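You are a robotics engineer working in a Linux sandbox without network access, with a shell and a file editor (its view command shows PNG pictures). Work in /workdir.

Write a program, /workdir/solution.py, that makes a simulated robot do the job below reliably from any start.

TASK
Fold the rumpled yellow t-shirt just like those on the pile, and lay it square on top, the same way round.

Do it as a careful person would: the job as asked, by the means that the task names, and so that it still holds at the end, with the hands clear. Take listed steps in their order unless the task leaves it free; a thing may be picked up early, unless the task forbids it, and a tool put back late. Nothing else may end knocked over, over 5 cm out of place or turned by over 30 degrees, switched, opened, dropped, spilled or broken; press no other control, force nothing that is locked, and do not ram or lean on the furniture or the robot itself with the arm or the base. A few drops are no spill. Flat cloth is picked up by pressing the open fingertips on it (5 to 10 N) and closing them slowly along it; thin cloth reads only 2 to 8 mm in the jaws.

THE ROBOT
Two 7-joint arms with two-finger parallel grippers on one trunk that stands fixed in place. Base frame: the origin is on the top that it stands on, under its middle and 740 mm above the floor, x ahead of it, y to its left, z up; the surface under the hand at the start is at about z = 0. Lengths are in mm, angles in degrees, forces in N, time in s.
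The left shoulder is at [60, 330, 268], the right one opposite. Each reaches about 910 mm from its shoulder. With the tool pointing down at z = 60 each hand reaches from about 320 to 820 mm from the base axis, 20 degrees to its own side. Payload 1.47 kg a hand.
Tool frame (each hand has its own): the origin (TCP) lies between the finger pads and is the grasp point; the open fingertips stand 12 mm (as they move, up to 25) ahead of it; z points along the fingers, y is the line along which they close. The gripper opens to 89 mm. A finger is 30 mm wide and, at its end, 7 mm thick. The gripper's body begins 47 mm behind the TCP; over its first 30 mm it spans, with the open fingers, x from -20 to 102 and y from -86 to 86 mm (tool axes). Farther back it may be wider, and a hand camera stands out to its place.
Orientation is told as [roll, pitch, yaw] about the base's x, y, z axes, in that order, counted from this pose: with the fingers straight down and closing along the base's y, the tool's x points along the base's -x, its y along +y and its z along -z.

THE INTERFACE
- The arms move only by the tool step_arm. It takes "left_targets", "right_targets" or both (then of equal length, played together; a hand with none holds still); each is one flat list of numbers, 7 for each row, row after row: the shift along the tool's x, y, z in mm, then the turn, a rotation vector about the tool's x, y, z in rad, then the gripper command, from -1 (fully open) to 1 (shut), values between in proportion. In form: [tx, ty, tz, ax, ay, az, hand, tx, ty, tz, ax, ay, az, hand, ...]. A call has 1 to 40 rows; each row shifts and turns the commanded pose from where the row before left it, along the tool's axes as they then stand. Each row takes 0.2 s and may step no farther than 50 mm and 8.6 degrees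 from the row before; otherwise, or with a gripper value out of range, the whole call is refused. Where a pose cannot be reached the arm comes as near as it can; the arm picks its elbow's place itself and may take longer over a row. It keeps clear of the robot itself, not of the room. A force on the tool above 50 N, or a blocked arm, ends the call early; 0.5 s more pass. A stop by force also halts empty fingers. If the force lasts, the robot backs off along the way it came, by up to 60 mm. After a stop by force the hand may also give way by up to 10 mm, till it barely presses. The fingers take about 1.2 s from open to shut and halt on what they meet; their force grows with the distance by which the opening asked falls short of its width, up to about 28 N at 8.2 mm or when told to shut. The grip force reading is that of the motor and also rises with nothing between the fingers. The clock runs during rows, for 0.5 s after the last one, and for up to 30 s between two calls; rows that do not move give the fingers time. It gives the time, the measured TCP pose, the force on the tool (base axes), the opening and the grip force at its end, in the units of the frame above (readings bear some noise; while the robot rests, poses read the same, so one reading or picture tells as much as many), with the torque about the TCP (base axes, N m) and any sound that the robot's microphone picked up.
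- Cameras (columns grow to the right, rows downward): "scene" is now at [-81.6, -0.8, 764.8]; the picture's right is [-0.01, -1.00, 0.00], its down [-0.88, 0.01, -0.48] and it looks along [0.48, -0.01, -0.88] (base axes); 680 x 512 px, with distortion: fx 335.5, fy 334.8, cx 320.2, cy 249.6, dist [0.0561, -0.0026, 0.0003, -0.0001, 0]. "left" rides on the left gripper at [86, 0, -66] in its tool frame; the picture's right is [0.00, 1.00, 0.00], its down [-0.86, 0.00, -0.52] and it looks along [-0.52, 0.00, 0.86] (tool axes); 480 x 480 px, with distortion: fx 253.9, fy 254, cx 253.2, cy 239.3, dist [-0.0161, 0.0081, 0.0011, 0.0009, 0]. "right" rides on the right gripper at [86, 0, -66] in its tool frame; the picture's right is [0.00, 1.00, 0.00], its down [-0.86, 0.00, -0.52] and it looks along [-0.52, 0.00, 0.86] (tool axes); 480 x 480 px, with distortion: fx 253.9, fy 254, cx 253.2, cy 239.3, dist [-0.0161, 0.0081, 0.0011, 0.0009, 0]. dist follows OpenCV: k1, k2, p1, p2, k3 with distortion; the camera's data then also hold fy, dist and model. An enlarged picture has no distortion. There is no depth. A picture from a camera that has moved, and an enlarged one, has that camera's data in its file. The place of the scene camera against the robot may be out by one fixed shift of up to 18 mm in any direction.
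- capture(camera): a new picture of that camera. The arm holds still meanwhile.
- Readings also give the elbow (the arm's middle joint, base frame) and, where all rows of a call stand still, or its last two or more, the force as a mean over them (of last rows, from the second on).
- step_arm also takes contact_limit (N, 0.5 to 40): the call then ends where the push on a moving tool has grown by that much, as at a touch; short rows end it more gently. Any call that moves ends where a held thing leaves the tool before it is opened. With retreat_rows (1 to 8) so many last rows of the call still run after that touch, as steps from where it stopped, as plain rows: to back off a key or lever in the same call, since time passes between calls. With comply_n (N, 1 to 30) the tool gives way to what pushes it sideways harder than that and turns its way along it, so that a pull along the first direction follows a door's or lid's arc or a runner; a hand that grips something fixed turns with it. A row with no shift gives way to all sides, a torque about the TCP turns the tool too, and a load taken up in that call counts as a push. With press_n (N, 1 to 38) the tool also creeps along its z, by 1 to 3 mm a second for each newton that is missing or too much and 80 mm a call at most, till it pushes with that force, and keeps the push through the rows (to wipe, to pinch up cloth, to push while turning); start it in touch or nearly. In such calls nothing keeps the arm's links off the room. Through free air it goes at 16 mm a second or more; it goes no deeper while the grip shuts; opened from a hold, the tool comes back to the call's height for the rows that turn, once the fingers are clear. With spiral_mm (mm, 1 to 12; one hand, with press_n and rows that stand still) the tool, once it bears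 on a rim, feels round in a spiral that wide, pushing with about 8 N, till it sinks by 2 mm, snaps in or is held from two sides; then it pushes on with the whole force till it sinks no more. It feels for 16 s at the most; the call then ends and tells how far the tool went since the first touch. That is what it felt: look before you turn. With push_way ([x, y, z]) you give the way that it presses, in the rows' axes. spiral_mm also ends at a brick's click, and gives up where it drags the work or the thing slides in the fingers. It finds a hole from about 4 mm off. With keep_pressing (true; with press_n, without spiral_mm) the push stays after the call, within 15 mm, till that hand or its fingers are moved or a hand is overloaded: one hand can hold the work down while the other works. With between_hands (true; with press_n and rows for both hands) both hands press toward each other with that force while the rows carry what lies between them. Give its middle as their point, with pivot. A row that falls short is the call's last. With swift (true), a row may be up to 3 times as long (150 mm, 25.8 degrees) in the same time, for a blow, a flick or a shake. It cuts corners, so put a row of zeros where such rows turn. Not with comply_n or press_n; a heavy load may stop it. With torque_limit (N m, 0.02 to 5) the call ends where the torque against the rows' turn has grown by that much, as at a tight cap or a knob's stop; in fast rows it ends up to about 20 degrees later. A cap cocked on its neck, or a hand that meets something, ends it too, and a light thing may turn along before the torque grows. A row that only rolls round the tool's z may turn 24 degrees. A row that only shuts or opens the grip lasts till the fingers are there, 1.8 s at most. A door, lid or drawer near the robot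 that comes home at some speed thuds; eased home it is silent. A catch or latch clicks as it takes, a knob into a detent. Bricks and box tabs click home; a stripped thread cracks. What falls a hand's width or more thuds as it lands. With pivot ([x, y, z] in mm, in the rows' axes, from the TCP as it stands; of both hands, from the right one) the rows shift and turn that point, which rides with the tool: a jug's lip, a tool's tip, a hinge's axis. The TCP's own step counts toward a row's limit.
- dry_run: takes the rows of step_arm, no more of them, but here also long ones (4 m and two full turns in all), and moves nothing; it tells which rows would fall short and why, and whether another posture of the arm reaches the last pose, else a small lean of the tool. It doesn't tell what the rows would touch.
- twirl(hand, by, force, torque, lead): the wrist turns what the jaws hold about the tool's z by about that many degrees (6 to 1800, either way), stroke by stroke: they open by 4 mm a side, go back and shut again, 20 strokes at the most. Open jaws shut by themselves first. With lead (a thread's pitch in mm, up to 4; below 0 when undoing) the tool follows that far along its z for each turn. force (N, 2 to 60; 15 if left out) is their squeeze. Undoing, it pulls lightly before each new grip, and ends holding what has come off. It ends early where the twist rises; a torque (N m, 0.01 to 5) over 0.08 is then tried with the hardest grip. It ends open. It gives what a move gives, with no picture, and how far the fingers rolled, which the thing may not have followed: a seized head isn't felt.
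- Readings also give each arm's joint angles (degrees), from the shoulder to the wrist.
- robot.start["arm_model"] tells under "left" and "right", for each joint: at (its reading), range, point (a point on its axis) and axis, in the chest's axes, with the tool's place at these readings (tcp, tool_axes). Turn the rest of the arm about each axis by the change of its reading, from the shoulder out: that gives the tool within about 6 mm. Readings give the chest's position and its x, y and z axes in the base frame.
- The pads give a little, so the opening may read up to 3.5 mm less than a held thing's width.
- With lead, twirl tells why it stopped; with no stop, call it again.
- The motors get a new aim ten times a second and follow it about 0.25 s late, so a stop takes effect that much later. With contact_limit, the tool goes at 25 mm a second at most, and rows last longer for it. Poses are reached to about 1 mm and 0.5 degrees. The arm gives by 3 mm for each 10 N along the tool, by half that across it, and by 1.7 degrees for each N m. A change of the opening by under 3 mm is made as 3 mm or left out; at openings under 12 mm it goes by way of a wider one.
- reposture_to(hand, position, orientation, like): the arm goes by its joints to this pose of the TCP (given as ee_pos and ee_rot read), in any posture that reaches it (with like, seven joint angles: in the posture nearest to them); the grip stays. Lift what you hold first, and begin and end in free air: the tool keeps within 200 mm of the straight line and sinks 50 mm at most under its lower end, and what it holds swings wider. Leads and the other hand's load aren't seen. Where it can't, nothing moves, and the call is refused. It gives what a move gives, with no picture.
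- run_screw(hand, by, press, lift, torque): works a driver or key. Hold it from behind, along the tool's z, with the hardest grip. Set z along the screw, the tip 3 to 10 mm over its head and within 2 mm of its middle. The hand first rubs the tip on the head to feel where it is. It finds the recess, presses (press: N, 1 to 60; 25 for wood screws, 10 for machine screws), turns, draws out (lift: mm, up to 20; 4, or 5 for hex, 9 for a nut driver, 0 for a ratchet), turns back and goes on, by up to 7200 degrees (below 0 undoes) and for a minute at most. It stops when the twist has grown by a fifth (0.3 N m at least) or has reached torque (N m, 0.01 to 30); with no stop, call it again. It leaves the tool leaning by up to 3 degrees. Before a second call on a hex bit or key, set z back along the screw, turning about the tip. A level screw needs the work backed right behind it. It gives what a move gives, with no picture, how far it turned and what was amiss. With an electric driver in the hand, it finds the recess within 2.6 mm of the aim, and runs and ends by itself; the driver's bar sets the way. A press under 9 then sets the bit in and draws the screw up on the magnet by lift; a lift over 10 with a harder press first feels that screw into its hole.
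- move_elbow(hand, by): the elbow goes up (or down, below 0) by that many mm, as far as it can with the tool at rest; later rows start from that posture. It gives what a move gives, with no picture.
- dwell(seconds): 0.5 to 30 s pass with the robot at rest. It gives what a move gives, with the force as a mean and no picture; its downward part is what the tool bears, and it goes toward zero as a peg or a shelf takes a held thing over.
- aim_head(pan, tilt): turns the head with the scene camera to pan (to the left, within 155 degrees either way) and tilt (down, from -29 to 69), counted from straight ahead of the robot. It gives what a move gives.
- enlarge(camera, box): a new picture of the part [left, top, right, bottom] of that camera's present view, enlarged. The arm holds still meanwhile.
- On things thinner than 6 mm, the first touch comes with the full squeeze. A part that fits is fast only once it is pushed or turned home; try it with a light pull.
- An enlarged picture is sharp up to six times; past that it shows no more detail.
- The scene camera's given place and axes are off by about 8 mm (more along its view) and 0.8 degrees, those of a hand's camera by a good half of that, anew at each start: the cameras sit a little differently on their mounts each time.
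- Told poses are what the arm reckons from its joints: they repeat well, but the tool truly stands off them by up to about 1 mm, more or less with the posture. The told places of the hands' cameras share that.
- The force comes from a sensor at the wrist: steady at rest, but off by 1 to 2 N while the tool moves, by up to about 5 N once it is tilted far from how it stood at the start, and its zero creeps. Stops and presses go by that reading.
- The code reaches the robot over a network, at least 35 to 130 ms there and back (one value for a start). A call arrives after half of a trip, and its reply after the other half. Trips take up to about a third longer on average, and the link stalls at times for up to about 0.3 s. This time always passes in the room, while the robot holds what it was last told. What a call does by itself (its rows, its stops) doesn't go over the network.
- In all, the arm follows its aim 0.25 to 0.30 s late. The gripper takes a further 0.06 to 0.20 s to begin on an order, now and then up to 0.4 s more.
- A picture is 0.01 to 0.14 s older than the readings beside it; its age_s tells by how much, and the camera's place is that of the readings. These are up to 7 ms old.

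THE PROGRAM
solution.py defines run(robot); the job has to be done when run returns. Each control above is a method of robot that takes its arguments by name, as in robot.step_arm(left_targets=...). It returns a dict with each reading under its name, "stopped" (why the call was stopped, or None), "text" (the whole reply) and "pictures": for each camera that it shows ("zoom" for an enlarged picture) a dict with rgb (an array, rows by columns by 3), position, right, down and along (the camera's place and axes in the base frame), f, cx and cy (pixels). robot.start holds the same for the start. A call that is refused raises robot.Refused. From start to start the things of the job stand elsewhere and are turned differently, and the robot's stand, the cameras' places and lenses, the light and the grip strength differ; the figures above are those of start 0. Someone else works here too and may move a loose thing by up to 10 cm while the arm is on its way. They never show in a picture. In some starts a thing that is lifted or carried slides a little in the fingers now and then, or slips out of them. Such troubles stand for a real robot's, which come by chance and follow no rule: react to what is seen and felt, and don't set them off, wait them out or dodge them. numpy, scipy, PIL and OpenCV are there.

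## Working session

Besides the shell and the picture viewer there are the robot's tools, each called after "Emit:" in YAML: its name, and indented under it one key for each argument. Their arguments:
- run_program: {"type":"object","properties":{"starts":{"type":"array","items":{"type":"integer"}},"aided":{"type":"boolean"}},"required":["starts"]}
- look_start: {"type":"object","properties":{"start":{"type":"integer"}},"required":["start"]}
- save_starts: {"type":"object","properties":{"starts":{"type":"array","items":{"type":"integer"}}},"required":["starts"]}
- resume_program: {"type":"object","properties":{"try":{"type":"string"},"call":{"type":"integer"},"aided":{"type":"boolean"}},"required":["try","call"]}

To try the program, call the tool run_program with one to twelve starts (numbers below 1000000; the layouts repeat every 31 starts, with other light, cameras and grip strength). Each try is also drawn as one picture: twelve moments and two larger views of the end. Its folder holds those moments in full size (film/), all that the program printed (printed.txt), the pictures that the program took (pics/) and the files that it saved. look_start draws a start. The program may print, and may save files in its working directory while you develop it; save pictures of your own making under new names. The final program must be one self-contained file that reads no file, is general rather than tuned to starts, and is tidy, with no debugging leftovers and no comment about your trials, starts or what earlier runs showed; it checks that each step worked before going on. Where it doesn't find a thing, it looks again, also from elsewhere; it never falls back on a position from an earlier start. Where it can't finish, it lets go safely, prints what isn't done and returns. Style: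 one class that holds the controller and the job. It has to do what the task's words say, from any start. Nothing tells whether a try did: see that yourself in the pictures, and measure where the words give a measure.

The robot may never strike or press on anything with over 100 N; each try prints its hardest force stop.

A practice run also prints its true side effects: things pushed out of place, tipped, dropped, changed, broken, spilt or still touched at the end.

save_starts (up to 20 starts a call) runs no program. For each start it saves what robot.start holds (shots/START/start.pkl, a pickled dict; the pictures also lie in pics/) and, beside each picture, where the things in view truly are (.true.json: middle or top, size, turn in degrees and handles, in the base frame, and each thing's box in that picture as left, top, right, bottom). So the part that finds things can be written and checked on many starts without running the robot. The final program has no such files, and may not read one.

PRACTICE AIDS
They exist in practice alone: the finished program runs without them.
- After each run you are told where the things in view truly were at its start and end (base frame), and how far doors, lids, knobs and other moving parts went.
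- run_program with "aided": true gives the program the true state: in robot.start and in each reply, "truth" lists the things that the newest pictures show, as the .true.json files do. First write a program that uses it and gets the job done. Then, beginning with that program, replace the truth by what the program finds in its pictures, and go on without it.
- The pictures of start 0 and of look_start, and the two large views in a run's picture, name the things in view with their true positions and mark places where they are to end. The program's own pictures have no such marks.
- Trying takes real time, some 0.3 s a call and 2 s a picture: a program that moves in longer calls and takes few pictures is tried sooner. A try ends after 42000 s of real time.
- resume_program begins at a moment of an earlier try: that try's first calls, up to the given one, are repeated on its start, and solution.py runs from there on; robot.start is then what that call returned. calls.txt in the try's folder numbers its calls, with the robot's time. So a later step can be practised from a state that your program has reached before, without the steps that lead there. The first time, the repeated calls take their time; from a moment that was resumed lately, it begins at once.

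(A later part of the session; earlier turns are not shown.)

```bash
cd /workdir/dev; cat core.py
```

```text
"""Spread out a rumpled t-shirt, fold it like those on the pile and lay it on top."""
import itertools

import cv2
import numpy as np
from scipy import ndimage, optimize
from scipy.spatial.transform import Rotation

HANDS = ("left", "right")
OTHER = {"left": "right", "right": "left"}
SIDE = {"left": 1, "right": -1}
SHOULDER = {"left": np.array([60.0, 330.0]), "right": np.array([60.0, -330.0])}
SHOULDER_Z = 268.0
SHOULDER_MARGIN = 25.0      # the robot keeps this much more room round an upper arm than it fills
OPEN = 88.8                 # widest opening of the jaws
TIP = 24.5                  # how far nearly shut fingertips stand ahead of the TCP
TWIST = 150.0               # how far a wrist may be wound either way
CELL = 2.0                  # size of a cell in the plan views of the table
PLAN_CORNER = np.array([-100.0, -800.0])
PLAN_SHAPE = (550, 800)
HEAD_TILT = 52.0
PINCH = 50.0                # opening at which the fingertips are set on cloth
DRAW = 330.0                # how far one hand drags the shirt to lay its lower end out
SWAP_RUN = 330.0            # how far the hem is dragged when it is only put down
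ATTEMPTS = 10
LAST_START = 700.0          # the time after which no new attempt is begun

# The flat shirt, as (from the hem towards the collar, to the left of its middle line).
SHIRT_SIDE = np.array([[0, 159], [258, 160], [255, 200], [338, 253], [392, 138], [427, 62], [440, 50]], float)
SHIRT = np.vstack([SHIRT_SIDE, [[421, 0]], SHIRT_SIDE[::-1] * [1, -1]])
SHIRT_DROP = 450.0          # how far it hangs under the hands when held by its hem
COLLAR = 440.0              # from the hem to the collar's tips
SLEEVE = 332.0              # from the hem to where a sleeve is pinched
SIDE_CREASE = 88.0          # from the middle line to a folded side
CREASE_ENDS = (30.0, 390.0)
CURL = 31.0                 # how much of a side flap's reach goes into its fold and the fingers
HEM_GOAL = 378.0            # where the fingertips leave the hem
BUNDLE_GRIP = (405.0, 62.0)  # where the folded shirt is pinched to be turned over

# A folded shirt: its whole size, that of its flat top, and where the daisy is on it.
PILE_SIZE = (229.0, 189.0)
FOLDED_SIZE = (216.0, 175.0)
DAISY_OFFSET = 46.0
PILE_TOP = 55.0
FOLDED_HEIGHT = 18.0
FOLDED_OUTLINE = np.array([[-0.5, -0.5], [0.43, -0.5], [0.5, -0.3], [0.5, 0.3], [0.43, 0.5], [-0.5, 0.5]])


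def unit(degrees):
    a = np.radians(degrees)
    return np.stack([np.cos(a), np.sin(a)], -1)


def bearing(v):
    v = np.asarray(v, float)
    return np.degrees(np.arctan2(v[..., 1], v[..., 0]))


def wrap(degrees):
    return (degrees + 180.0) % 360.0 - 180.0


def length(v):
    return np.linalg.norm(v, axis=-1)


def at_height(points, z):
    points = np.asarray(points, float)
    return np.concatenate([points, np.broadcast_to(z, points.shape[:-1])[..., None]], -1)


def placed(points, origin, direction):
    """Points given as (ahead, to the left) in a frame at origin that faces direction."""
    points = np.asarray(points, float)
    return origin + points[..., :1] * unit(direction) + points[..., 1:] * unit(direction + 90)


def local(points, origin, direction):
    """The reverse of placed."""
    return placed(np.asarray(points, float) - origin, 0, -direction)


def rim_points(polygon, spacing):
    """Evenly spaced points along a clockwise polygon, and the outward direction at each."""
    sides = np.roll(polygon, -1, 0) - polygon
    ends = np.cumsum(length(sides))
    way = np.arange(spacing / 2, ends[-1], spacing)
    side = np.searchsorted(ends, way)
    return polygon[side] + sides[side] * (1 - (ends[side] - way) / length(sides)[side])[:, None], bearing(sides)[side] + 90


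def cover(polygon):
    """Points that leave no large part of a polygon out."""
    polygon = np.asarray(polygon, float)
    rim = np.vstack([polygon, rim_points(polygon, 80)[0]])
    return np.vstack([rim, 0.4 * rim[::3] + 0.6 * rim.mean(0)])


class GiveUp(Exception):
    """The job cannot go on."""


class Lost(Exception):
    """A step did not work; the shirt has to be taken up afresh."""


class ShirtFolder:
    def __init__(self, robot):
        self.robot = robot
        self.reading = robot.start
        self.pose = {}
        self.command = {}
        self.camera_error = np.zeros(6)
        self.scene = robot.start["pictures"]["scene"]
        cells = np.stack(np.indices(PLAN_SHAPE), -1)
        self.grid = PLAN_CORNER + CELL * cells
        self.table = None
        self.pile = None
        self.outward = {}
        self.room = self.clear = None
        self.ease, self.aloft = {}, {}
        self.from_pile = None
        self.stage = None
        self.wood = None
        self.way = 1
        self.over_pile = False

    def note(self, *words):
        pass

    # ------------------------------------------------------------------ arms
    # A pose is [x, y, z, heading, lean x, lean y, opening]. The heading is the
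    # side that the hand's camera is on, the jaws close across it, and the lean
    # is how far the fingers point away from straight down.

    @staticmethod
    def reach_lean(hand, poses):
        """The lean along the arm that has to be added so that the wrist is neither too far nor too near."""
        offset = poses[..., :2] - SHOULDER[hand]
        radius = length(offset)
        along = offset / radius[..., None]
        angles = np.arange(-60.0, 80.0, 0.25)
        sine, cosine = np.sin(np.radians(angles)), np.cos(np.radians(angles))
        out = radius[..., None] - 247 * sine - 76 * cosine
        wrist = np.hypot(out, poses[..., 2:3] - SHOULDER_Z + 247 * cosine - 76 * sine)
        least = angles[np.argmin(np.maximum(wrist, 628), -1)]
        most = np.clip(np.minimum(0.45 * (radius - 195), 0.28 * (radius - 195)), -35, 90)
        asked = (poses[..., 4:6] * along).sum(-1)
        return along * (np.clip(asked, least, most) - asked)[..., None]

    def attitude(self, hand, poses):
        lean = np.radians(poses[:, 4:6] + self.reach_lean(hand, poses))
        tilt = Rotation.from_rotvec(np.c_[lean[:, 1], -lean[:, 0], np.zeros(len(lean))])
        return tilt * Rotation.from_euler("z", poses[:, 3], degrees=True) * Rotation.from_euler("x", np.pi)

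    def measured(self, hand):
        turn = Rotation.from_euler("xyz", self.reading[hand + "_ee_rot"], degrees=True)
        return np.array(self.reading[hand + "_ee_pos"], float), turn * Rotation.from_euler("y", np.pi)

    def adopt(self, hand):
        """Take the measured pose for the commanded one."""
        position, turn = self.measured(hand)
        fingers = turn.apply([0, 0, 1])
        lean = unit(bearing(fingers)) * np.degrees(np.arccos(np.clip(-fingers[2], -1, 1)))
        upright = Rotation.from_rotvec(np.radians([-lean[1], lean[0], 0])) * turn
        arm = bearing(position[:2] - SHOULDER[hand])
        guess = self.pose[hand][3] if hand in self.pose else arm + SIDE[hand] * self.reading[hand + "_joint angles"][6]
        heading = guess + wrap(bearing(upright.apply([1, 0, 0])) - guess)
        last = self.pose.get(hand, np.r_[position, heading, lean, OPEN])
        added = self.reach_lean(hand, np.r_[position, last[3:]])
        self.pose[hand] = np.r_[position, heading, lean - added, last[6]]
        self.command[hand] = position, turn

    def goal(self, hand, xy=None, z=None, heading=None, lean=None, opening=None, start=None):
        """The hand's present pose (or start) with some parts changed."""
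        pose = np.array(self.pose[hand] if start is None else start)
        for part, value in ((np.s_[:2], xy), (2, z), (3, heading), (np.s_[4:6], lean), (6, opening)):
            if value is not None:
                pose[part] = value
        return pose

    def sample(self, paths, steps):
        """Cut paths of equally many poses into rows that step no farther than allowed."""
        rows = {hand: [] for hand in paths}
        for leg, step in enumerate(np.broadcast_to(steps, len(next(iter(paths.values()))))):
            turn = np.radians(min(8.2 * max(step, 46) / 46, 24))
            share = np.linspace(0, 1, 41)[:, None]
            ends = {hand: (path[leg - 1] if leg else self.pose[hand], path[leg]) for hand, path in paths.items()}
            cost = np.full(40, 1e-6)
            for hand, (a, b) in ends.items():
                poses = a + share * (b - a)
                turns = self.attitude(hand, poses)
                cost = np.maximum(cost, length(np.diff(poses[:, :3], axis=0)) / step)
                cost = np.maximum(cost, (turns[:-1].inv() * turns[1:]).magnitude() / turn)
            total = np.r_[0, np.cumsum(cost)]
            count = int(np.ceil(total[-1] - 1e-3)) or 1
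            share = np.interp(np.arange(1, count + 1) / count * total[-1], total, share[:, 0])[:, None]
            for hand, (a, b) in ends.items():
                rows[hand].extend(a + share * (b - a))
        return {hand: np.array(poses) for hand, poses in rows.items()}

    def targets(self, hand, poses):
        position, turn = self.command[hand]
        turns = Rotation.concatenate([turn, self.attitude(hand, poses)])
        back = turns[:-1].inv()
        shifts = back.apply(np.diff(np.vstack([position, poses[:, :3]]), axis=0))
        grip = np.clip(1 - 2 * poses[:, 6] / OPEN, -1, 1)
        return np.c_[shifts, (back * turns[1:]).as_rotvec(), grip].ravel().tolist()

    def move(self, paths, steps=46, **options):
        """Move the hands through their poses, together. Returns why the move stopped, or None.

        The steps are the length of a row, for all legs of the paths or for each.
        """
        rows = self.sample({hand: np.atleast_2d(path) for hand, path in paths.items()}, steps)
        if np.max(steps) > 46:
            options["swift"] = True
        for first in range(0, len(next(iter(rows.values()))), 40):
            part = {hand: poses[first:first + 40] for hand, poses in rows.items()}
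            self.reading = self.robot.step_arm(
                **{hand + "_targets": self.targets(hand, poses) for hand, poses in part.items()}, **options)
            stopped = self.reading["stopped"]
            for hand, poses in part.items():
                self.pose[hand] = poses[-1].copy()
                self.command[hand] = poses[-1, :3].copy(), self.attitude(hand, poses[-1:])[0]
                position, turn = self.measured(hand)
                miss = length(position - poses[-1, :3])
                twist = np.degrees((turn.inv() * self.command[hand][1]).magnitude())
                pushed = length(self.force(hand)) > 4
                if stopped or "press_n" in options or miss > (12 if pushed else 2) or twist > 3:
                    self.adopt(hand)
            self.note("move", part, options)
            if stopped:
                return stopped
        return None

    def travel(self, paths, steps=46, tolerance=15):
        """A move that has to arrive."""
        ends = {hand: np.atleast_2d(path)[-1] for hand, path in paths.items()}
        stopped = self.move(paths, steps)
        if stopped or any(length(self.measured(hand)[0] - end[:3]) > tolerance for hand, end in ends.items()):
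            raise Lost(stopped or "a hand did not get to its place")

    def force(self, hand):
        return np.array(self.reading[hand + "_wrist_force"], float)

    def holds(self, hand):
        return self.pose[hand][6] < 1 and self.reading[hand + "_gripper_width"] > 0.7

    def parked(self, hand):
        return np.array([370, 340 * SIDE[hand], 330, 0, 0, 0, 50.0])

    def set_posture(self, hand):
        """Bring the arm to its parking place with the elbow up and the wrist unwound."""
        try:
            self.reading = self.robot.reposture_to(hand=hand, position=self.parked(hand)[:3].tolist(),
                                                   orientation=[0, 0, 180], like=[0, -31, 0, 129, 0, 82, 0])
        except self.robot.Refused as refusal:
            self.note("refused", refusal)
            self.adopt(hand)
            self.move({hand: self.parked(hand)})
        else:
            self.pose[hand] = self.goal(hand, opening=self.reading[hand + "_gripper_width"], start=self.parked(hand))
            self.adopt(hand)

    @staticmethod
    def twist(hand, pose):
        """How far the wrist is wound from its middle."""
        return pose[3] - bearing(pose[:2] - SHOULDER[hand])

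    # --------------------------------------------------------------- cameras

    def project(self, picture, points, error=None):
        """Where points of the base frame show in a picture of the scene camera."""
        error = self.camera_error if error is None else error
        axes = np.array([picture["right"], picture["down"], picture["along"]], float)
        axes = axes @ Rotation.from_rotvec(error[3:]).as_matrix().T
        seen = (np.asarray(points, float) - picture["position"] - error[:3]) @ axes.T
        depth = np.maximum(seen[..., 2], 1.0)
        x, y = np.clip(seen[..., 0] / depth, -1.8, 1.8), np.clip(seen[..., 1] / depth, -1.8, 1.8)
        if picture.get("dist") is not None:
            k1, k2, p1, p2, k3 = picture["dist"]
            r = x * x + y * y
            gain = 1 + r * (k1 + r * (k2 + r * k3))
            x, y = (x * gain + 2 * p1 * x * y + p2 * (r + 2 * x * x),
                    y * gain + 2 * p2 * x * y + p1 * (r + 2 * y * y))
        return np.stack([picture["f"] * x + picture["cx"], picture.get("fy", picture["f"]) * y + picture["cy"]], -1)

    def resample(self, picture, points):
        pixels = self.project(picture, points).astype(np.float32)
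        return cv2.remap(picture["rgb"], pixels[..., 0], pixels[..., 1], cv2.INTER_LINEAR)

    def capture(self):
        self.scene = self.robot.capture(camera="scene")["pictures"]["scene"]
        return self.scene

    def aim(self, pan):
        self.reading = self.robot.aim_head(pan=pan, tilt=HEAD_TILT)
        return self.capture()

    def zoom(self, points):
        """An enlarged picture that takes in these points."""
        pixels = self.project(self.scene, points).reshape(-1, 2)
        size = np.array(self.scene["rgb"].shape[1::-1])
        low = np.clip(pixels.min(0), 0, size - 60)
        high = np.clip(pixels.max(0), low + 60, size)
        picture = self.robot.enlarge(camera="scene", box=np.r_[low, high].astype(int).tolist())["pictures"]["zoom"]
        self.note("zoom")
        return picture

    def plan_view(self, picture, z=4.0):
        """The picture laid out on the level at height z; rows run along x, columns along y."""
        return self.resample(picture, at_height(self.grid, z))

    def shadow(self, points, z):
        """Where the scene camera sees points against the level at height z."""
        eye = np.asarray(self.scene["position"]) + self.camera_error[:3]
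        points = np.asarray(points, float)
        return eye[:2] + (points[..., :2] - eye[:2]) * (eye[2] - z) / (eye[2] - points[..., 2:3])

    @staticmethod
    def lookup(plan, points):
        cells = (np.asarray(points, float) - PLAN_CORNER) / CELL
        return ndimage.map_coordinates(plan, cells.reshape(-1, 2).T, output=float, order=1,
< truncated lines 325-367 >
...ngertip", hand, match.max(), row + 24 - 75, column + 26 - 75)
        if match.max() < 0.75:
            return None
        return position + TIP * frame[:, 2], self.project(picture, points[row + 24, column + 26])

    def calibrate(self):
        """Show the fingertips to the scene camera and correct its place and aim by them."""
        sights = []
        for x, y, z in ((420, 230, 150), (325, 125, 140), (430, 90, 130)):
            poses = {}
            for hand in HANDS:
                position = np.array([x, y * SIDE[hand], z], float)
                ray = position - self.scene["position"]
                ray /= length(ray)
                inward = np.r_[unit(-70 * SIDE[hand]), 0.0]
                fingers = inward - ray * (inward @ ray)
                fingers /= length(fingers)
                lean = unit(bearing(fingers)) * np.degrees(np.arccos(-fingers[2]))
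                upright = Rotation.from_rotvec(np.radians([-lean[1], lean[0], 0]))
                heading = wrap(2 * bearing(upright.apply(np.cross(ray, fingers)))) / 2
                poses[hand] = np.r_[position, heading, lean, 0]
            self.move(poses, 110)
            picture = self.zoom([poses[hand][:3] + [d, d, 0] for hand in HANDS for d in (-90, 90)])
            sights += [(picture, *sight) for hand in HANDS if (sight := self.find_fingertips(hand, picture))]
        if len(sights) < 2:
            raise GiveUp("the scene camera does not show the fingertips")
        spread = np.r_[10, 10, 12, np.radians([0.6, 0.6, 0.6])]

        def misfit(scaled):
            errors = [(self.project(picture, tip, scaled * spread) - pixel) * 800 / picture["f"]
                      for picture, tip, pixel in sights]
            return np.r_[np.ravel(errors), scaled]

        fit = optimize.least_squares(misfit, np.zeros(6), loss="soft_l1", f_scale=2)
        self.camera_error = fit.x * spread
        self.note("calibration", np.round(fit.fun, 1), np.round(self.camera_error, 3))

    # ---------------------------------------------------------------- seeing

    @staticmethod
    def hues(rgb):
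        """How much redder than green and how much greener than blue each pixel is, and its brightness."""
        light = np.log(cv2.GaussianBlur(rgb.astype(np.float32), (0, 0), 0.7) + 4)
        return light[..., 0] - light[..., 1], light[..., 1] - light[..., 2], light.max(-1)

    def colours(self, rgb):
        """Masks of the yellow cloth and of the daisy's white petals and red middle."""
        red, green, light = self.hues(rgb)
        wood_red, wood_green, wood_light = self.wood
        glare = np.maximum(light - 5.42, 0)
        red, green, light = red - wood_red, green - wood_green, light - wood_light
        yellow = (green - 0.5 * red > np.maximum(0.2 - 0.27 * light, 0.08) - glare) & (light > -1.7)
        white = (red + green < -0.3 * (wood_red + wood_green)) & (light > -0.6)
        heart = (red - green > 0.35) & (red > 0.12) & (light > -0.7)
        return yellow, white, heart

    def find_table(self, picture):
        """Learn the table top's colour and find the straight edges where it ends against the darker floor."""
        red, green, light = self.hues(self.plan_view(picture, 0))
        near = (length(self.grid - [300, 0]) < 260) & (green - 0.5 * red < 0.4) & (red > 0.05) & (light > 3.8)
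        self.wood = np.array([np.median(layer[near]) for layer in (red, green, light)])
        red, green, light = (cv2.GaussianBlur(layer - mean, (0, 0), 1.5)
                             for layer, mean in zip((red, green, light), self.wood))
        wood = (np.abs(red - 0.5 * green) < 0.09) & (np.abs(green) < 0.2) & (light > -0.9)
        wood = cv2.morphologyEx(wood.astype(np.uint8), cv2.MORPH_OPEN, np.ones((7, 7), np.uint8))
        floor = (red - 0.5 * green > 0.12) | (light < -1.0)
        rim = (cv2.dilate(wood, np.ones((3, 3), np.uint8)) > wood) & (ndimage.distance_transform_edt(~floor) < 5)
        smooth = cv2.GaussianBlur(wood.astype(np.float32), (0, 0), 3)
        outward = bearing(-np.stack(np.gradient(smooth), -1)[rim])
        points = self.grid[rim] - [250, 0]

        def edge(direction):
            offsets = points[np.abs(wrap(outward - direction)) < 15] @ unit(direction)
            counts = np.convolve(np.bincount((offsets[offsets > 150] / 3).astype(int), minlength=3), [1, 1, 1], "same")
            return counts.max(), 3 * np.argmax(counts) + 1.5

        turn = max(np.arange(0, 90, 0.5), key=lambda a: sum(edge(a + 90 * k)[0] for k in range(4)))
        self.table = np.full(PLAN_SHAPE, 500.0)
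        for direction in turn + 90 * np.arange(4):
            support, offset = edge(direction)
            self.note("edge", direction, support, offset)
            if support * CELL > 120:
                self.table = np.minimum(self.table, offset - (self.grid - [250, 0]) @ unit(direction))
        if self.table.min() == 500:
            raise GiveUp("the table's edges are not in sight")

    def pile_outline(self, pile):
        """The outline of the pile as the scene camera sees it against the level of its top."""
        x, y, direction, height = pile
        corners = placed(FOLDED_OUTLINE * FOLDED_SIZE, np.array([x, y]), direction)
        return self.hull(np.vstack([corners, self.shadow(at_height(corners, 8.0), height)]))

    def find_daisies(self, white, heart):
        labels, _ = ndimage.label(heart & (self.table > 0))
        found = []
        for label in np.flatnonzero(np.bincount(labels.ravel())[1:] * CELL ** 2 > 300) + 1:
            daisy = self.grid[labels == label].mean(0)
            if self.lookup(white, daisy + 30 * unit(np.arange(0, 360, 10))).mean() > 0.7:
                found.append(daisy)
        return found

    def find_pile(self, picture, height):
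        """The pile as [x, y, direction of the collar, height], or None. Once known, it is sought near its place."""
        yellow, white, heart = self.colours(self.plan_view(picture, height))
        best, best_quality = None, 0.45
        for daisy in self.find_daisies(white, heart):
            if self.pile is not None and length(daisy - placed([-DAISY_OFFSET, 0], self.pile[:2], self.pile[2])) > 140:
                continue
            cloth = cv2.GaussianBlur((yellow | (length(self.grid - daisy) < 56)).astype(np.float32), (0, 0), 1.2)

            def contrast(place, margin):
                outline = self.pile_outline(np.r_[place, height])
                rim, outward = rim_points(outline[::-1], 8)
                across = margin * unit(outward)
                step = self.lookup(cloth, rim - across) - self.lookup(cloth, rim + across)
                return step.mean() - 0.01 * length(placed([-DAISY_OFFSET, 0], place[:2], place[2]) - daisy)

            place = max((np.r_[daisy + DAISY_OFFSET * unit(a), a] for a in range(0, 360, 5)),
                        key=lambda guess: contrast(guess, 9))
            for margin in (7, 4):
                place = optimize.minimize(lambda guess: -contrast(guess, margin), place, method="Nelder-Mead", options={
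                    "initial_simplex": place + np.vstack([np.zeros(3), np.diag([4, 4, 3])]),
                    "xatol": 0.4, "fatol": 0.002}).x
            quality = contrast(place, 10)
            self.note("pile", np.round(place, 1), round(quality, 2), "daisy", daisy.round())
            if quality > best_quality:
                best, best_quality = np.r_[place, height], quality
        return best

    def arm_balls(self, hand, pose):
        """Balls [x, y, z, radius] that roughly fill the arm and hand at a pose, the elbow being up."""
        frame = self.attitude(hand, pose[None])[0].as_matrix()
        jaw = pose[6] / 2
        parts = np.array([[0, jaw, 5, 18], [0, -jaw, 5, 18], [0, jaw / 2 + 28, -45, 28], [0, -jaw / 2 - 28, -45, 28],
                          [0, 0, -80, 42], [0, 0, -130, 44], [0, 0, -185, 46], [0, 0, -247, 52],
                          [88, 0, -70, 24], [60, 0, -110, 16], [-50, 0, -120, 26]], float)
        parts[:, :3] = pose[:3] + parts[:, :3] @ frame.T
        shoulder = np.r_[SHOULDER[hand], SHOULDER_Z]
        along = np.r_[unit(bearing(parts[7, :2] - SHOULDER[hand])), 0]
        wrist = parts[7, :3] - 76 * np.cross(np.cross(frame[:, 2], along), frame[:, 2])
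        span = np.clip(length(wrist - shoulder), 60, 648)
        rise = np.arctan2(wrist[2] - SHOULDER_Z, (wrist - shoulder) @ along)
        rise += np.arccos((298 ** 2 + span ** 2 - 351 ** 2) / (2 * 298 * span))
        elbow = shoulder + 298 * (np.cos(rise) * along + [0, 0, np.sin(rise)])
        links = [np.c_[np.linspace(a, b, 5), np.full(5, radius)] for a, b, radius in
                 ((wrist, elbow, 56), (elbow, shoulder, 66), (shoulder, shoulder * [1, 1, 0], 72))]
        return np.vstack([parts, *links])

    def clearance(self, left, right):
        """For each stage of the arms' balls, the least gap between them, or to the post, pile or table."""
        gaps = length(left[:, :, None, :3] - right[:, None, :, :3]) - left[:, :, None, 3] - right[:, None, :, 3]
        gaps[:, 16:] -= SHOULDER_MARGIN
        gaps[:, :, 16:] -= SHOULDER_MARGIN
        bodies = np.concatenate(np.broadcast_arrays(left[:, 2:12], right[:, 2:12]), 1)
        from_post = length(bodies[..., :2] - [20, 0]) - 55
        from_pile = np.maximum(self.lookup(self.from_pile, bodies[..., :2]), bodies[..., 2] - self.pile[3])
        from_things = np.minimum.reduce([from_post, from_pile, bodies[..., 2] + 12])
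        return np.minimum(gaps.min((1, 2)), (from_things - bodies[..., 3]).min(1))

    def hidden(self, z=4.0):
        """The part of the level at height z that the arms hide from the scene camera."""
        mask = np.zeros(PLAN_SHAPE, np.uint8)
        eye = self.scene["position"][2]
        for hand in HANDS:
            balls = self.arm_balls(hand, self.pose[hand])
            for ball in balls[balls[:, 2] < eye - 150]:
                centre = self.shadow(ball[:3], z)
                slant = length(ball[:3] - self.scene["position"]) / (eye - ball[2])
                radius = (ball[3] + 6) * (eye - z) / (eye - ball[2]) / CELL
                axes = int(radius * slant), int(radius)
                angle = 90 - bearing(centre - self.scene["position"][:2])
                cv2.ellipse(mask, tuple(int(c) for c in (centre - PLAN_CORNER)[::-1] / CELL), axes, angle, 0, 360, 1, -1)
        return mask > 0

    def pile_shadow(self, z, margin):
        outline = self.shadow(at_height(self.pile_outline(self.pile), self.pile[3]), z)
        return self.inside_by(self.fill(outline)) > -margin

    def see_shirt(self, picture):
        """Masks of the shirt on the table and of what shows of its daisy."""
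        yellow, white, heart = self.colours(self.plan_view(picture))
        allowed = (self.table > -40) & ~self.pile_shadow(4.0, 10)
        yellow = self.despeckled(yellow & allowed)
        daisy = self.hugged((white | heart) & allowed & ~self.hidden(), yellow)
        cloth = cv2.morphologyEx((yellow | daisy).astype(np.uint8), cv2.MORPH_CLOSE, np.ones((5, 5), np.uint8)) > 0
        cloth = ndimage.binary_fill_holes(self.largest(cloth))
        return cloth, daisy & cloth

    def outline(self, mask):
        contours, _ = cv2.findContours(mask.astype(np.uint8), cv2.RETR_EXTERNAL, cv2.CHAIN_APPROX_NONE)
        return PLAN_CORNER + CELL * max(contours, key=len)[:, 0, ::-1]

    def tips(self, mask, radius=44):
        """Corners that stick out of a mask, as (point, outward direction, angle), sharpest first."""
        reach = int(radius / CELL)
        offsets = np.indices((2 * reach + 1,) * 2) - reach
        disc = (np.hypot(*offsets) <= reach).astype(np.float32)
        layers = [cv2.filter2D(mask.astype(np.float32), -1, disc * k / disc.sum()) for k in (1, *offsets)]
        rim = self.outline(mask)
        share, *pull = (self.lookup(layer, rim) for layer in layers)
        found = []
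        for i in np.argsort(share):
            if share[i] < 0.42 and all(length(rim[i] - tip[0]) > 50 for tip in found):
                found.append((rim[i], bearing([-pull[0][i], -pull[1][i]]), 360 * share[i]))
        return found

    def match_shirt(self, cloth, frame):
        """Fit the flat shirt's sides, shoulders and collar to the cloth's edge, starting from a frame.

        Returns [x, y, direction] of the hem's middle and the share of those edges that is matched.
        """
        depth, seen = self.inside_by(cloth), ~self.hidden() & ~self.pile_shadow(4.0, 14)
        rim, outward = rim_points(SHIRT, 10)
        steady = (rim[:, 0] > 380) | ((rim[:, 0] > 60) & (rim[:, 0] < 230))
        rim, outward = rim[steady], outward[steady]

        def score(frames):
            origin, direction = frames[..., None, :2], frames[..., None, 2]
            points, across = placed(rim, origin, direction), 6 * unit(outward + direction)
            inner, outer = self.lookup(depth, points - across), self.lookup(depth, points + across)
            along = np.clip(1.1 - np.abs(inner + outer) / 44, 0, 1) * (inner - outer > 7)
            return (along * self.lookup(seen, points)).mean(-1)

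        frames = np.array([np.r_[placed([x, y], frame[:2], frame[2]), frame[2] + a]
                           for x in range(-75, 31, 15) for y in range(-30, 31, 15) for a in range(-9, 10, 3)])
        frames = frames[np.argsort(-score(frames))[:10]]
        nudges = np.indices((3, 3, 3)).reshape(3, -1).T - 1
        for size in (8, 4, 4, 2, 1):
            middles = placed([300, 0], frames[:, :2], frames[:, 2])[:, None] + size * nudges[:, :2]
            directions = frames[:, 2:] + 0.25 * size * nudges[:, 2]
            trials = np.dstack([placed([-300, 0], middles, directions), directions])
            scores = score(trials)
            frames = trials[np.arange(len(frames)), scores.argmax(1)]
        return frames[scores.max(1).argmax()], scores.max()

    def see_hanging(self):
        """How far the shirt hangs under the hands, and whether its daisy faces the robot."""
        a, b = (self.pose[hand][:3] for hand in HANDS)
        along, heights = np.meshgrid(np.arange(-120, length(b - a) + 120, CELL), np.arange(a[2] + 70, -150, -CELL))
        points = at_height(a[:2] + along[..., None] * unit(bearing(b - a)), heights)
        picture = self.zoom(points[::10, ::10])
        yellow, _, _ = self.colours(self.resample(picture, points))
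        yellow &= self.lookup(self.pile_shadow(0.0, 12), self.shadow(points, 0.0)) < 0.5
        cloth = self.largest(self.despeckled(yellow & (heights < a[2])))
        if cloth.sum() * CELL ** 2 < 8000:
            raise Lost("the shirt does not hang from the hands")
        middle = (np.abs(along - length(b - a) / 2) < 110) & (heights < a[2] - 140)
        radius = self.inside_by(self.hugged(~yellow & middle, cloth)).max()
        self.note("hanging", round(length(b - a)), a[2] - heights[cloth].min(), radius)
        return a[2] - heights[cloth].min(), radius > 24
```

```bash
cd /workdir/dev; sed -n 320,372p core.py
```

```text
    @staticmethod
    def lookup(plan, points):
        cells = (np.asarray(points, float) - PLAN_CORNER) / CELL
        return ndimage.map_coordinates(plan, cells.reshape(-1, 2).T, output=float, order=1,
                                       mode="nearest").reshape(cells.shape[:-1])

    @staticmethod
    def fill(polygon):
        mask = np.zeros(PLAN_SHAPE, np.uint8)
        cells = (np.asarray(polygon) - PLAN_CORNER)[:, ::-1] / CELL
        return cv2.fillPoly(mask, [np.round(cells * 16).astype(np.int32)], 1, shift=4) > 0

    @staticmethod
    def hull(points):
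        return cv2.convexHull(np.asarray(points, np.float32))[:, 0].astype(float)

    @staticmethod
    def inside_by(mask):
        """Distance to the edge of a mask, positive inside."""
        inside, outside = (cv2.distanceTransform(m.astype(np.uint8), cv2.DIST_L2, 5) for m in (mask, ~mask))
        return np.clip(CELL * (inside - outside) - np.where(mask, 0.5, -0.5) * CELL, -2000, 2000)

    @staticmethod
    def largest(mask):
        labels, count = ndimage.label(mask)
        return labels == 1 + np.argmax(np.bincount(labels.ravel(), minlength=2)[1:]) if count else mask

    @staticmethod
    def despeckled(mask):
        return cv2.morphologyEx(mask.astype(np.uint8), cv2.MORPH_OPEN, np.ones((3, 3), np.uint8)) > 0

    def hugged(self, mask, cloth):
        """The part of a mask that lies in the holes and narrow bays of the cloth."""
        return self.despeckled(mask & (self.inside_by(self.inside_by(cloth) > -60) > 52))

    def find_fingertips(self, hand, picture):
        """The pixel at which the end of the shut, black fingers shows, or None."""
        position, turn = self.measured(hand)
        across, ahead = np.meshgrid(np.arange(-75.0, 76), np.arange(-75.0, 76), indexing="ij")
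        frame = turn.as_matrix()
        points = position + across[..., None] * frame[:, 0] + (ahead + TIP)[..., None] * frame[:, 2]
        light = np.log(self.resample(picture, points).max(-1).astype(np.float32) + 25)
        u, v = np.meshgrid(np.arange(-24, 25), np.arange(-26, 11), indexing="ij")
        finger = np.clip(np.maximum(np.abs(u) - 15, v) + 0.5, 0, 1).astype(np.float32)
        match = cv2.matchTemplate(light, finger, cv2.TM_CCOEFF_NORMED)
        row, column = np.unravel_index(np.argmax(match), match.shape)
        self.note("fingertip", hand, match.max(), row + 24 - 75, column + 26 - 75)
        if match.max() < 0.75:
            return None
        return position + TIP * frame[:, 2], self.project(picture, points[row + 24, column + 26])

    def calibrate(self):
```

```bash
cd /workdir/dev; sed -n 1,345p job.py
```

```text
    def edges(self, cloth, shirt, stations):
        """The cloth's edges at each distance from the hem: the left one under 1, the right one under -1."""
        across = np.arange(-300, 301.0)
        points = np.stack(np.meshgrid(stations, across, indexing="ij"), -1)
        inside = self.lookup(cloth, placed(points, shirt[:2], shirt[2])) > 0.5
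        return {1: across[::-1][inside[:, ::-1].argmax(1)], -1: across[inside.argmax(1)]}

    def hem_corner(self, cloth, shirt, side):
        """The tip and direction of the cloth's corner at one end of the hem."""
        points = local(self.outline(cloth), shirt[:2], shirt[2])
        score = points @ unit(135 * side) - 2 * np.maximum(length(points - SHIRT_SIDE[0] * side) - 70, 0)
        return placed(points[score > score.max() - 3].mean(0), shirt[:2], shirt[2]), shirt[2] + 135 * side

    def outermost(self, cloth, shirt, side, station):
        """Where one side of the shirt can be pinched farthest out, at about that distance from the hem."""
        points = local(self.grid[self.inside_by(cloth) > 18], shirt[:2], shirt[2])
        score = side * points[:, 1] - 0.02 * (points[:, 0] - station) ** 2
        return points[score > score.max() - 2].mean(0)

    def free_tips(self, cloth):
        """The tips of the cloth that are in plain sight and away from the hands."""
        hidden = self.hidden()
        return [tip for tip in self.tips(cloth) if not self.lookup(hidden, tip[0] + 10 * unit(tip[1]))
                and all(length(tip[0] - self.pose[hand][:2]) > 70 for hand in HANDS if self.holds(hand))]

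    def find_hem(self, cloth):
        """Seek a straight edge of the hem's length between square corners, one of which may be in a hand.

        Returns the corner (tip, direction) that each hand has to take for both to hold the hem, or None.
        """
        depth, hidden = self.inside_by(cloth), self.hidden()
        square = [tip[:2] for tip in self.free_tips(cloth) if tip[2] < 120]
        pairs = [(a[0], b[0], 308, dict(zip(HANDS, sorted((a, b), key=lambda tip: -tip[0][1]))))
                 for a, b in itertools.combinations(square, 2)]
        pairs += [(tip[0], self.pose[hand][:2], 284, {OTHER[hand]: tip})
                  for tip in square for hand in HANDS if self.holds(hand)]
        best, least = None, 1.0
        for a, b, expected, corners in pairs:
            between = np.linspace(a, b, 21)[2:-2]
            astray = np.abs(self.lookup(depth, between)) * (self.lookup(hidden, between) < 0.5)
            skew = max(abs(abs(wrap(direction - bearing(a + b - 2 * tip))) - 133) for tip, direction in corners.values())
            flaws = np.array([abs(length(b - a) - expected) / 28, astray.max() / 16, skew / 19])
            flaw = 0.8 * flaws.max() + 0.2 * flaws.mean()
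            if flaw < 1.4:
                self.note("hem?", a, b.round(), flaws.round(2))
            if flaw < least:
                best, least = corners, flaw
        return best

    def look(self, around):
        """Masks of the shirt and its daisy, from an enlarged picture that takes in the given points of the table."""
        picture = self.zoom(at_height(self.hull(around)[:, None] + 90 * unit(np.arange(0, 360, 45)), 0.0))
        cloth, daisy = self.see_shirt(picture)
        self.note("look", picture)
        if cloth.sum() * CELL ** 2 < 12000:
            raise Lost("the shirt is not where it was laid")
        return cloth, daisy

    def search(self, find):
        """What find(picture) gives; where that is None, it is tried with the head and the empty hands turned aside."""
        found = find(self.capture())
        if found is None:
            for pan, y in ((-25, 160), (25, 160), (0, 560)):
                self.move({hand: self.goal(hand, [340, y * SIDE[hand]]) for hand in HANDS}, 80)
                found = find(self.aim(pan))
                if found is not None:
                    break
            self.move({hand: self.parked(hand) for hand in HANDS}, 80)
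            self.aim(0)
        return found

    def locate_shirt(self):
        """The mask of the shirt, wherever on the table it lies, or None."""
        def find(picture):
            cloth, _ = self.see_shirt(picture)
            return self.look(self.grid[cloth])[0] if cloth.sum() * CELL ** 2 > 14000 else None

        return self.search(find)

    def see_pile(self, picture):
        rough = self.find_pile(picture, PILE_TOP)
        if rough is None:
            return None
        picture = self.zoom(at_height(rough[:2] + 200 * unit(np.arange(0, 360, 45)), PILE_TOP))
        self.note("pile picture", picture)
        return self.find_pile(picture, PILE_TOP)

    def locate_pile(self):
        """Find the pile, also after it has been moved, and map the room round it."""
        pile = self.search(self.see_pile)
        if pile is None:
            raise GiveUp("the pile is not in sight") if self.pile is None else Lost("the pile is covered")
        self.pile = pile
        self.map_room()

    def watch_pile(self):
        """Follow the pile if someone has moved it."""
        picture = self.capture()
        rough = self.find_pile(picture, PILE_TOP)
        if rough is not None and length(rough[:2] - self.pile[:2]) > 25:
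            pile = self.see_pile(picture)
            if pile is not None:
                self.pile = pile
                self.map_room()

    # -------------------------------------------------------------- planning
    # A frame is [x, y, direction]. Cloth that is laid out trails from the frame's origin along its
    # direction. Its way is 1 if the left hand is on the frame's left, else -1.

    def map_room(self):
        """Maps of how much room there is for cloth and for each hand, on the table and high above it."""
        self.from_pile = -self.inside_by(self.fill(placed(FOLDED_OUTLINE * PILE_SIZE, self.pile[:2], self.pile[2])))
        from_post = length(self.grid - [30, 0])
        radius = {hand: length(self.grid - SHOULDER[hand]) for hand in HANDS}
        self.clear = np.minimum.reduce([self.from_pile - 20, from_post - 70, radius["left"] - 80, radius["right"] - 80,
                                        self.grid[..., 0] - 60])
        self.room = np.minimum.reduce([self.clear, self.table + 5, -self.inside_by(self.pile_shadow(4.0, 10))])
        for hand in HANDS:
            self.aloft[hand] = np.minimum.reduce([radius[OTHER[hand]] - 210, from_post - 135, radius[hand] - 165,
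                                                  0.6 * (790 - radius[hand]), self.grid[..., 0] - 100])
            self.ease[hand] = np.minimum.reduce([self.aloft[hand], self.from_pile - 55, self.table - 15])
        self.way = min((1, -1), key=lambda way: max(
            length(placed([0, 50 * way * SIDE[hand]], self.pile[:2], self.pile[2]) - SHOULDER[hand]) for hand in HANDS))
        self.stage = self.place_to_drape(480, 280)

    @staticmethod
    def arms_apart(points):
        """How far apart the arms are, seen from above, with the hands at these points; negative if they cross."""
        gaps, crossed = [], True
        for hand in HANDS:
            reach = points[hand] - SHOULDER[hand]
            other = local(points[OTHER[hand]], SHOULDER[hand], bearing(reach))
            gaps.append(np.hypot(np.maximum(other[..., 0] - length(reach), 0), other[..., 1]))
            crossed = crossed & (SIDE[hand] * other[..., 1] > 0)
        return np.minimum(*gaps) * np.where(crossed, -1, 1)

    def best_place(self, liked, turns, margins):
        """The frame, facing liked plus one of the turns, that leaves the most room; and what its lack of room costs.

        margins(at, apart) lists the margins. at(map, points) is the map's least value at points of the
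        frame, and apart(points) is the room between the arms with each hand at its point.
        """
        origins = self.grid[100:420:6, 160:641:6].reshape(-1, 2)
        best = None
        for turn in turns:
            def at(plan, points):
                cells = np.round((placed(points, origins[:, None], liked + turn) - PLAN_CORNER) / CELL).astype(int)
                return plan[tuple(np.clip(cells[..., i], 0, PLAN_SHAPE[i] - 1) for i in (0, 1))].min(-1)

            def apart(points):
                return self.arms_apart({hand: placed(points[hand], origins, liked + turn) for hand in HANDS}) - 110

            values = np.array(margins(at, apart))
            cost = (np.maximum(45 - values, 0) ** 2 + 6 * np.minimum(values, 0) ** 2).sum(0)
            cost += 0.01 * origins[:, 1] ** 2 + 0.5 * turn ** 2
            i = np.argmin(cost)
            if best is None or cost[i] < best[1]:
                best = np.r_[origins[i], liked + turn], cost[i], values[:, i]
        self.note("place", best[0], round(best[1]), best[2].round())
        return best[:2]

    def place_to_draw(self, hand):
        """Where one hand can drag the hanging shirt out, from the frame's origin along its direction."""
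        from_other = length(self.grid - self.parked(OTHER[hand])[:2]) - 190
        return self.best_place(90 * SIDE[hand], np.arange(-60, 61, 15), lambda at, apart: [
            at(self.room, [[x, y] for x in (-30, 100, 200) for y in (-100, 100)]), at(self.clear, [[300, 0]]) + 25,
            at(self.aloft[hand], [[0, 0]]) - 70, at(self.aloft[hand], [[DRAW, 0]]) - 30, at(from_other, [[0, 0]]),
            at(self.ease[OTHER[hand]], [[40, -60], [40, 60]]) - 30, apart({hand: [DRAW, 0], OTHER[hand]: [60, 0]})])[0]

    def place_to_drape(self, width, drop):
        """Where the hands can lay the stretched shirt out and reach its far corners."""
        side = {hand: SIDE[hand] * width / 2 for hand in HANDS}
        return self.best_place(0, np.arange(-40, 41, 10), lambda at, apart: [
            at(self.room, cover([[0, width / 2], [drop, width / 3], [drop, -width / 3], [0, -width / 2]])),
            *(at(self.ease[hand], [[0, side[hand]]]) - 10 for hand in HANDS),
            *(at(self.ease[hand], [[drop - 20, 0.6 * side[hand]]]) for hand in HANDS),
            *(at(self.aloft[hand], [[drop + 50, side[hand]]]) + 20 for hand in HANDS)])[0]

    def place_to_swap(self, way):
        """Where, and on what bend, the hem can be put down so that either hand reaches either of its corners."""
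        def place(liked):
            def margins(at, apart):
                values = [at(self.room, cover([[0, 150], [130, 150], [130, -150], [0, -150]])),
                          at(self.clear, [[SWAP_RUN - 80, y] for y in (-120, 0, 120)]) + 20]
                for x, line, plan in ((14, 90 * way, self.ease), (14, -90 * way, self.ease),
                                      (SWAP_RUN, 90 * way + bend, self.aloft)):
                    points = {hand: [x, 0] + 145 * SIDE[hand] * unit(line) for hand in HANDS}
                    values += [apart(points), *(at(plan[hand], [points[hand]]) for hand in HANDS)]
                return values

            bend = wrap(90 - liked - 90 * way) / 2
            return *self.best_place(liked, np.arange(-24, 25, 6), margins), bend

        frame, _, bend = min(place(90), place(-90), key=lambda choice: choice[1])
        return frame, bend

    def place_to_fold(self):
        """Where the shirt can be laid face down and folded, so that turning it over brings it the pile's way round."""
        def margins(at, apart):
            values = [at(self.room, cover(SHIRT * [1, 0.9])), at(self.room, SHIRT) + 25,
                      at(self.clear, [[470, t] for t in (-170, 0, 170)]) + 25]
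            for hand in HANDS:
                side = -self.way * SIDE[hand]
                values += [at(self.ease[hand], [[14, 145 * side], [40, 58 * side]]),
                           at(self.ease[hand], [np.multiply(BUNDLE_GRIP, [1, side])]) - 20,
                           at(self.aloft[hand], [[SHIRT_DROP + 20, 145 * side]]) + 20]
                arcs = np.array([[[30, 142], [30, 60]], [[SLEEVE, 195], [SLEEVE, 10]]]) * [1, side]
                values.append(np.maximum(*(np.minimum.reduce(
                    [at(self.ease[one], arc) for one, arc in zip(order, arcs)]
                    + [apart(dict(zip(order, arcs[:, end]))) for end in (0, 1)]) for order in (HANDS, HANDS[::-1]))))
            return values

        return self.best_place(90 + 90 * self.way, np.arange(-48, 49, 8), margins)[0]

    # -------------------------------------------------------------- handling

    def headings(self, hand, point, direction):
        """The headings at which the jaws close across direction and both fingertips meet the table."""
        arm = bearing(point - SHOULDER[hand])
        lean = length(self.reach_lean(hand, np.r_[point, TIP, 0, 0, 0]))
        slack = np.degrees(np.arcsin(min(1, 5 / max(lean, 1))))
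        twists = wrap(direction - arm + np.array([0, 180]))
        twists += np.clip(wrap(2 * twists) / 2, -slack, slack) - wrap(2 * twists) / 2
        return [arm + twist for twist in twists if abs(twist) < TWIST + 12]

    def facing(self, hand, point, direction, start=None):
        """The heading, reached by the shorter turn, at which the held corner points in direction."""
        heading = (self.pose[hand] if start is None else start)[3]
        arm = bearing(np.asarray(point) - SHOULDER[hand])
        return np.clip(heading + wrap(direction - self.outward[hand] - heading), arm - TWIST, arm + TWIST)

    def tip_pose(self, hand, point, height, heading, lean=(0, 0), opening=0):
        """The pose that brings the fingertips to a point and height."""
        pose = np.r_[point, height + TIP, heading, lean, opening]
        for _ in range(2):
            pose[:3] = np.r_[point, height] - TIP * self.attitude(hand, pose[None])[0].apply([0, 0, 1])
        return pose

    def grip_pose(self, hand, point, heading, lean=(0, 0), level=0):
        """The pose in which the open fingertips stand just over cloth that lies on a level."""
        return self.tip_pose(hand, point, level + 6 + 0.27 * length(lean), heading, lean, PINCH)

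    def ranked(self, options):
        """All pairings of the hands' possible paths, as (cost, paths), first those that suit the arms best.

        Each hand's options are (how much it is disliked, path).
        """
        def rated(hand, dislike, path):
            wound = max(abs(self.twist(hand, pose)) for pose in path)
            cost = (dislike + 0.2 * wound + 4 * max(wound - TWIST, 0) + 0.06 * abs(path[0][3] - self.pose[hand][3])
                    + 4 * max(40 - self.lookup(self.aloft[hand], path[0][:2]), 0))
            return cost, path, np.array([self.arm_balls(hand, pose) for pose in path])

        choices = []
        for left, right in itertools.product(*([rated(hand, *option) for option in options.get(hand, [(0, [self.pose[hand]])])]
                                               for hand in HANDS)):
            gaps = self.clearance(left[2], right[2])
            cost = left[0] + right[0] + max(25 - gaps.min(), 0) + 4 * np.maximum(5 - gaps, 0).sum()
            choices.append((cost, {hand: option[1] for hand, option in zip(HANDS, (left, right)) if hand in options}))
        return sorted(choices, key=lambda choice: choice[0])

    def pinch(self, poses):
        """Set the open fingertips on the cloth, press, and close them slowly along it."""
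        paths = {}
        for hand, pose in poses.items():
            hover = pose[2] + 75
            paths[hand] = [self.clear_of_cloth(hand, hover), self.goal(hand, z=hover, start=pose),
                           self.goal(hand, z=pose[2] + 14, start=pose), pose]
        self.travel(paths, [60, 100, 36, 14])
        for _ in range(3):
            rows = {hand: [self.goal(hand, z=self.pose[hand][2] - 0.2 * (i % 2 == 0), opening=share * self.pose[hand][6])
                           for i, share in enumerate((1, 1, 0.8, 0.6, 0.4, 0.2, 0, 0, 0))] for hand in poses}
            if not self.move(rows, press_n=7):
                break
            for hand in poses:
                self.pose[hand][6] = self.reading[hand + "_gripper_width"]
        for hand in poses:
            self.pose[hand][6] = 0
        if not all(self.holds(hand) for hand in poses):
            raise Lost("a pinch caught nothing")

    def clear_of_cloth(self, hand, z):
        """The pose at which a hand is at least at height z, and no nearer to its arm's base than is safe there."""
        offset = self.pose[hand][:2] - SHOULDER[hand]
        point = SHOULDER[hand] + offset * max(1, 175 / length(offset))
        return self.goal(hand, point, max(z, self.pose[hand][2]))

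    def carry(self, paths, steps=46):
        """A move at whose end these hands still have to hold the shirt."""
        self.travel(paths, steps, 35)
        if not all(self.holds(hand) for hand in paths):
            raise Lost("the shirt slipped out of the fingers")

    def release(self, hands=HANDS):
        self.move({hand: self.goal(hand, opening=45) for hand in hands})

    def withdraw(self, opening):
        """Open the leaning hands a little and draw them back along their fingers, so that the fold stays put."""
        rise = {hand: opening / 2 * np.sin(np.radians(length(self.pose[hand][4:6]))) for hand in HANDS}
        self.move({hand: [self.goal(hand, z=self.pose[hand][2] + share * rise[hand], opening=opening)
                          for share in (0.5, 1, 1.01)] for hand in HANDS})
        back = {hand: self.pose[hand][:3] - 45 * self.command[hand][1].apply([0, 0, 1]) for hand in HANDS}
        self.move({hand: self.goal(hand, back[hand][:2], back[hand][2]) for hand in HANDS}, 20)
        self.park()

    def park(self, hands=HANDS):
        options = {hand: [] for hand in hands}
        for hand, rise, share in itertools.product(hands, (100, 50), (1, 0.4)):
            lifted = self.clear_of_cloth(hand, min(max(self.pose[hand][2] + rise, 125), 250))
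            lifted[4:6] *= share
            options[hand].append((6 - 0.05 * rise - share, np.linspace(lifted, self.parked(hand), 6)))
        paths = self.ranked(options)[0][1]
        self.move({hand: path[[0, -1]] for hand, path in paths.items()}, [50, 110])
        for hand in hands:
            joints = self.reading[hand + "_joint angles"]
            if max(abs(joints[0]), abs(joints[2])) > 50 or length(self.pose[hand][:3] - self.parked(hand)[:3]) > 30:
                self.set_posture(hand)

    def put_down(self):
        """Lay whatever is held on the free part of the table and take the hands away."""
        holding = [hand for hand in HANDS if self.holds(hand)]
        if any(self.pose[hand][2] > 60 for hand in holding):
            idle = [hand for hand in HANDS if hand not in holding]
            if idle:
                self.release(idle)
                self.park(idle)
            width = np.clip(self.span(), 130, 300) if len(holding) == 2 else 0
            self.move({hand: [self.clear_of_cloth(hand, 330)] + [
                self.goal(hand, placed([x, SIDE[hand] * width / 2], self.stage[:2], self.stage[2]), z)
                for x, z in ((260, max(self.pose[hand][2], 330)), (60, 70))] for hand in holding})
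        self.release()
        self.park()

    # ------------------------------------------------------------- spreading

    def take_corners(self, corners, level=0):
        """Pinch a corner (tip, direction) with each given hand, so that it can be turned away from the other hand."""
        points = {hand: corners[hand][0] if hand in corners else self.pose[hand][:2] for hand in HANDS}
        options = {}
        for hand, (tip, direction) in corners.items():
            away = bearing(tip - points[OTHER[hand]]) if len(corners) == 2 or self.holds(OTHER[hand]) else direction
            turn = wrap(away - direction) + wrap(90 * SIDE[hand] - away)
            point = tip - 20 * unit(direction)
            options[hand] = [(lean, [self.grip_pose(hand, point, heading, -lean * unit(direction), level),
```

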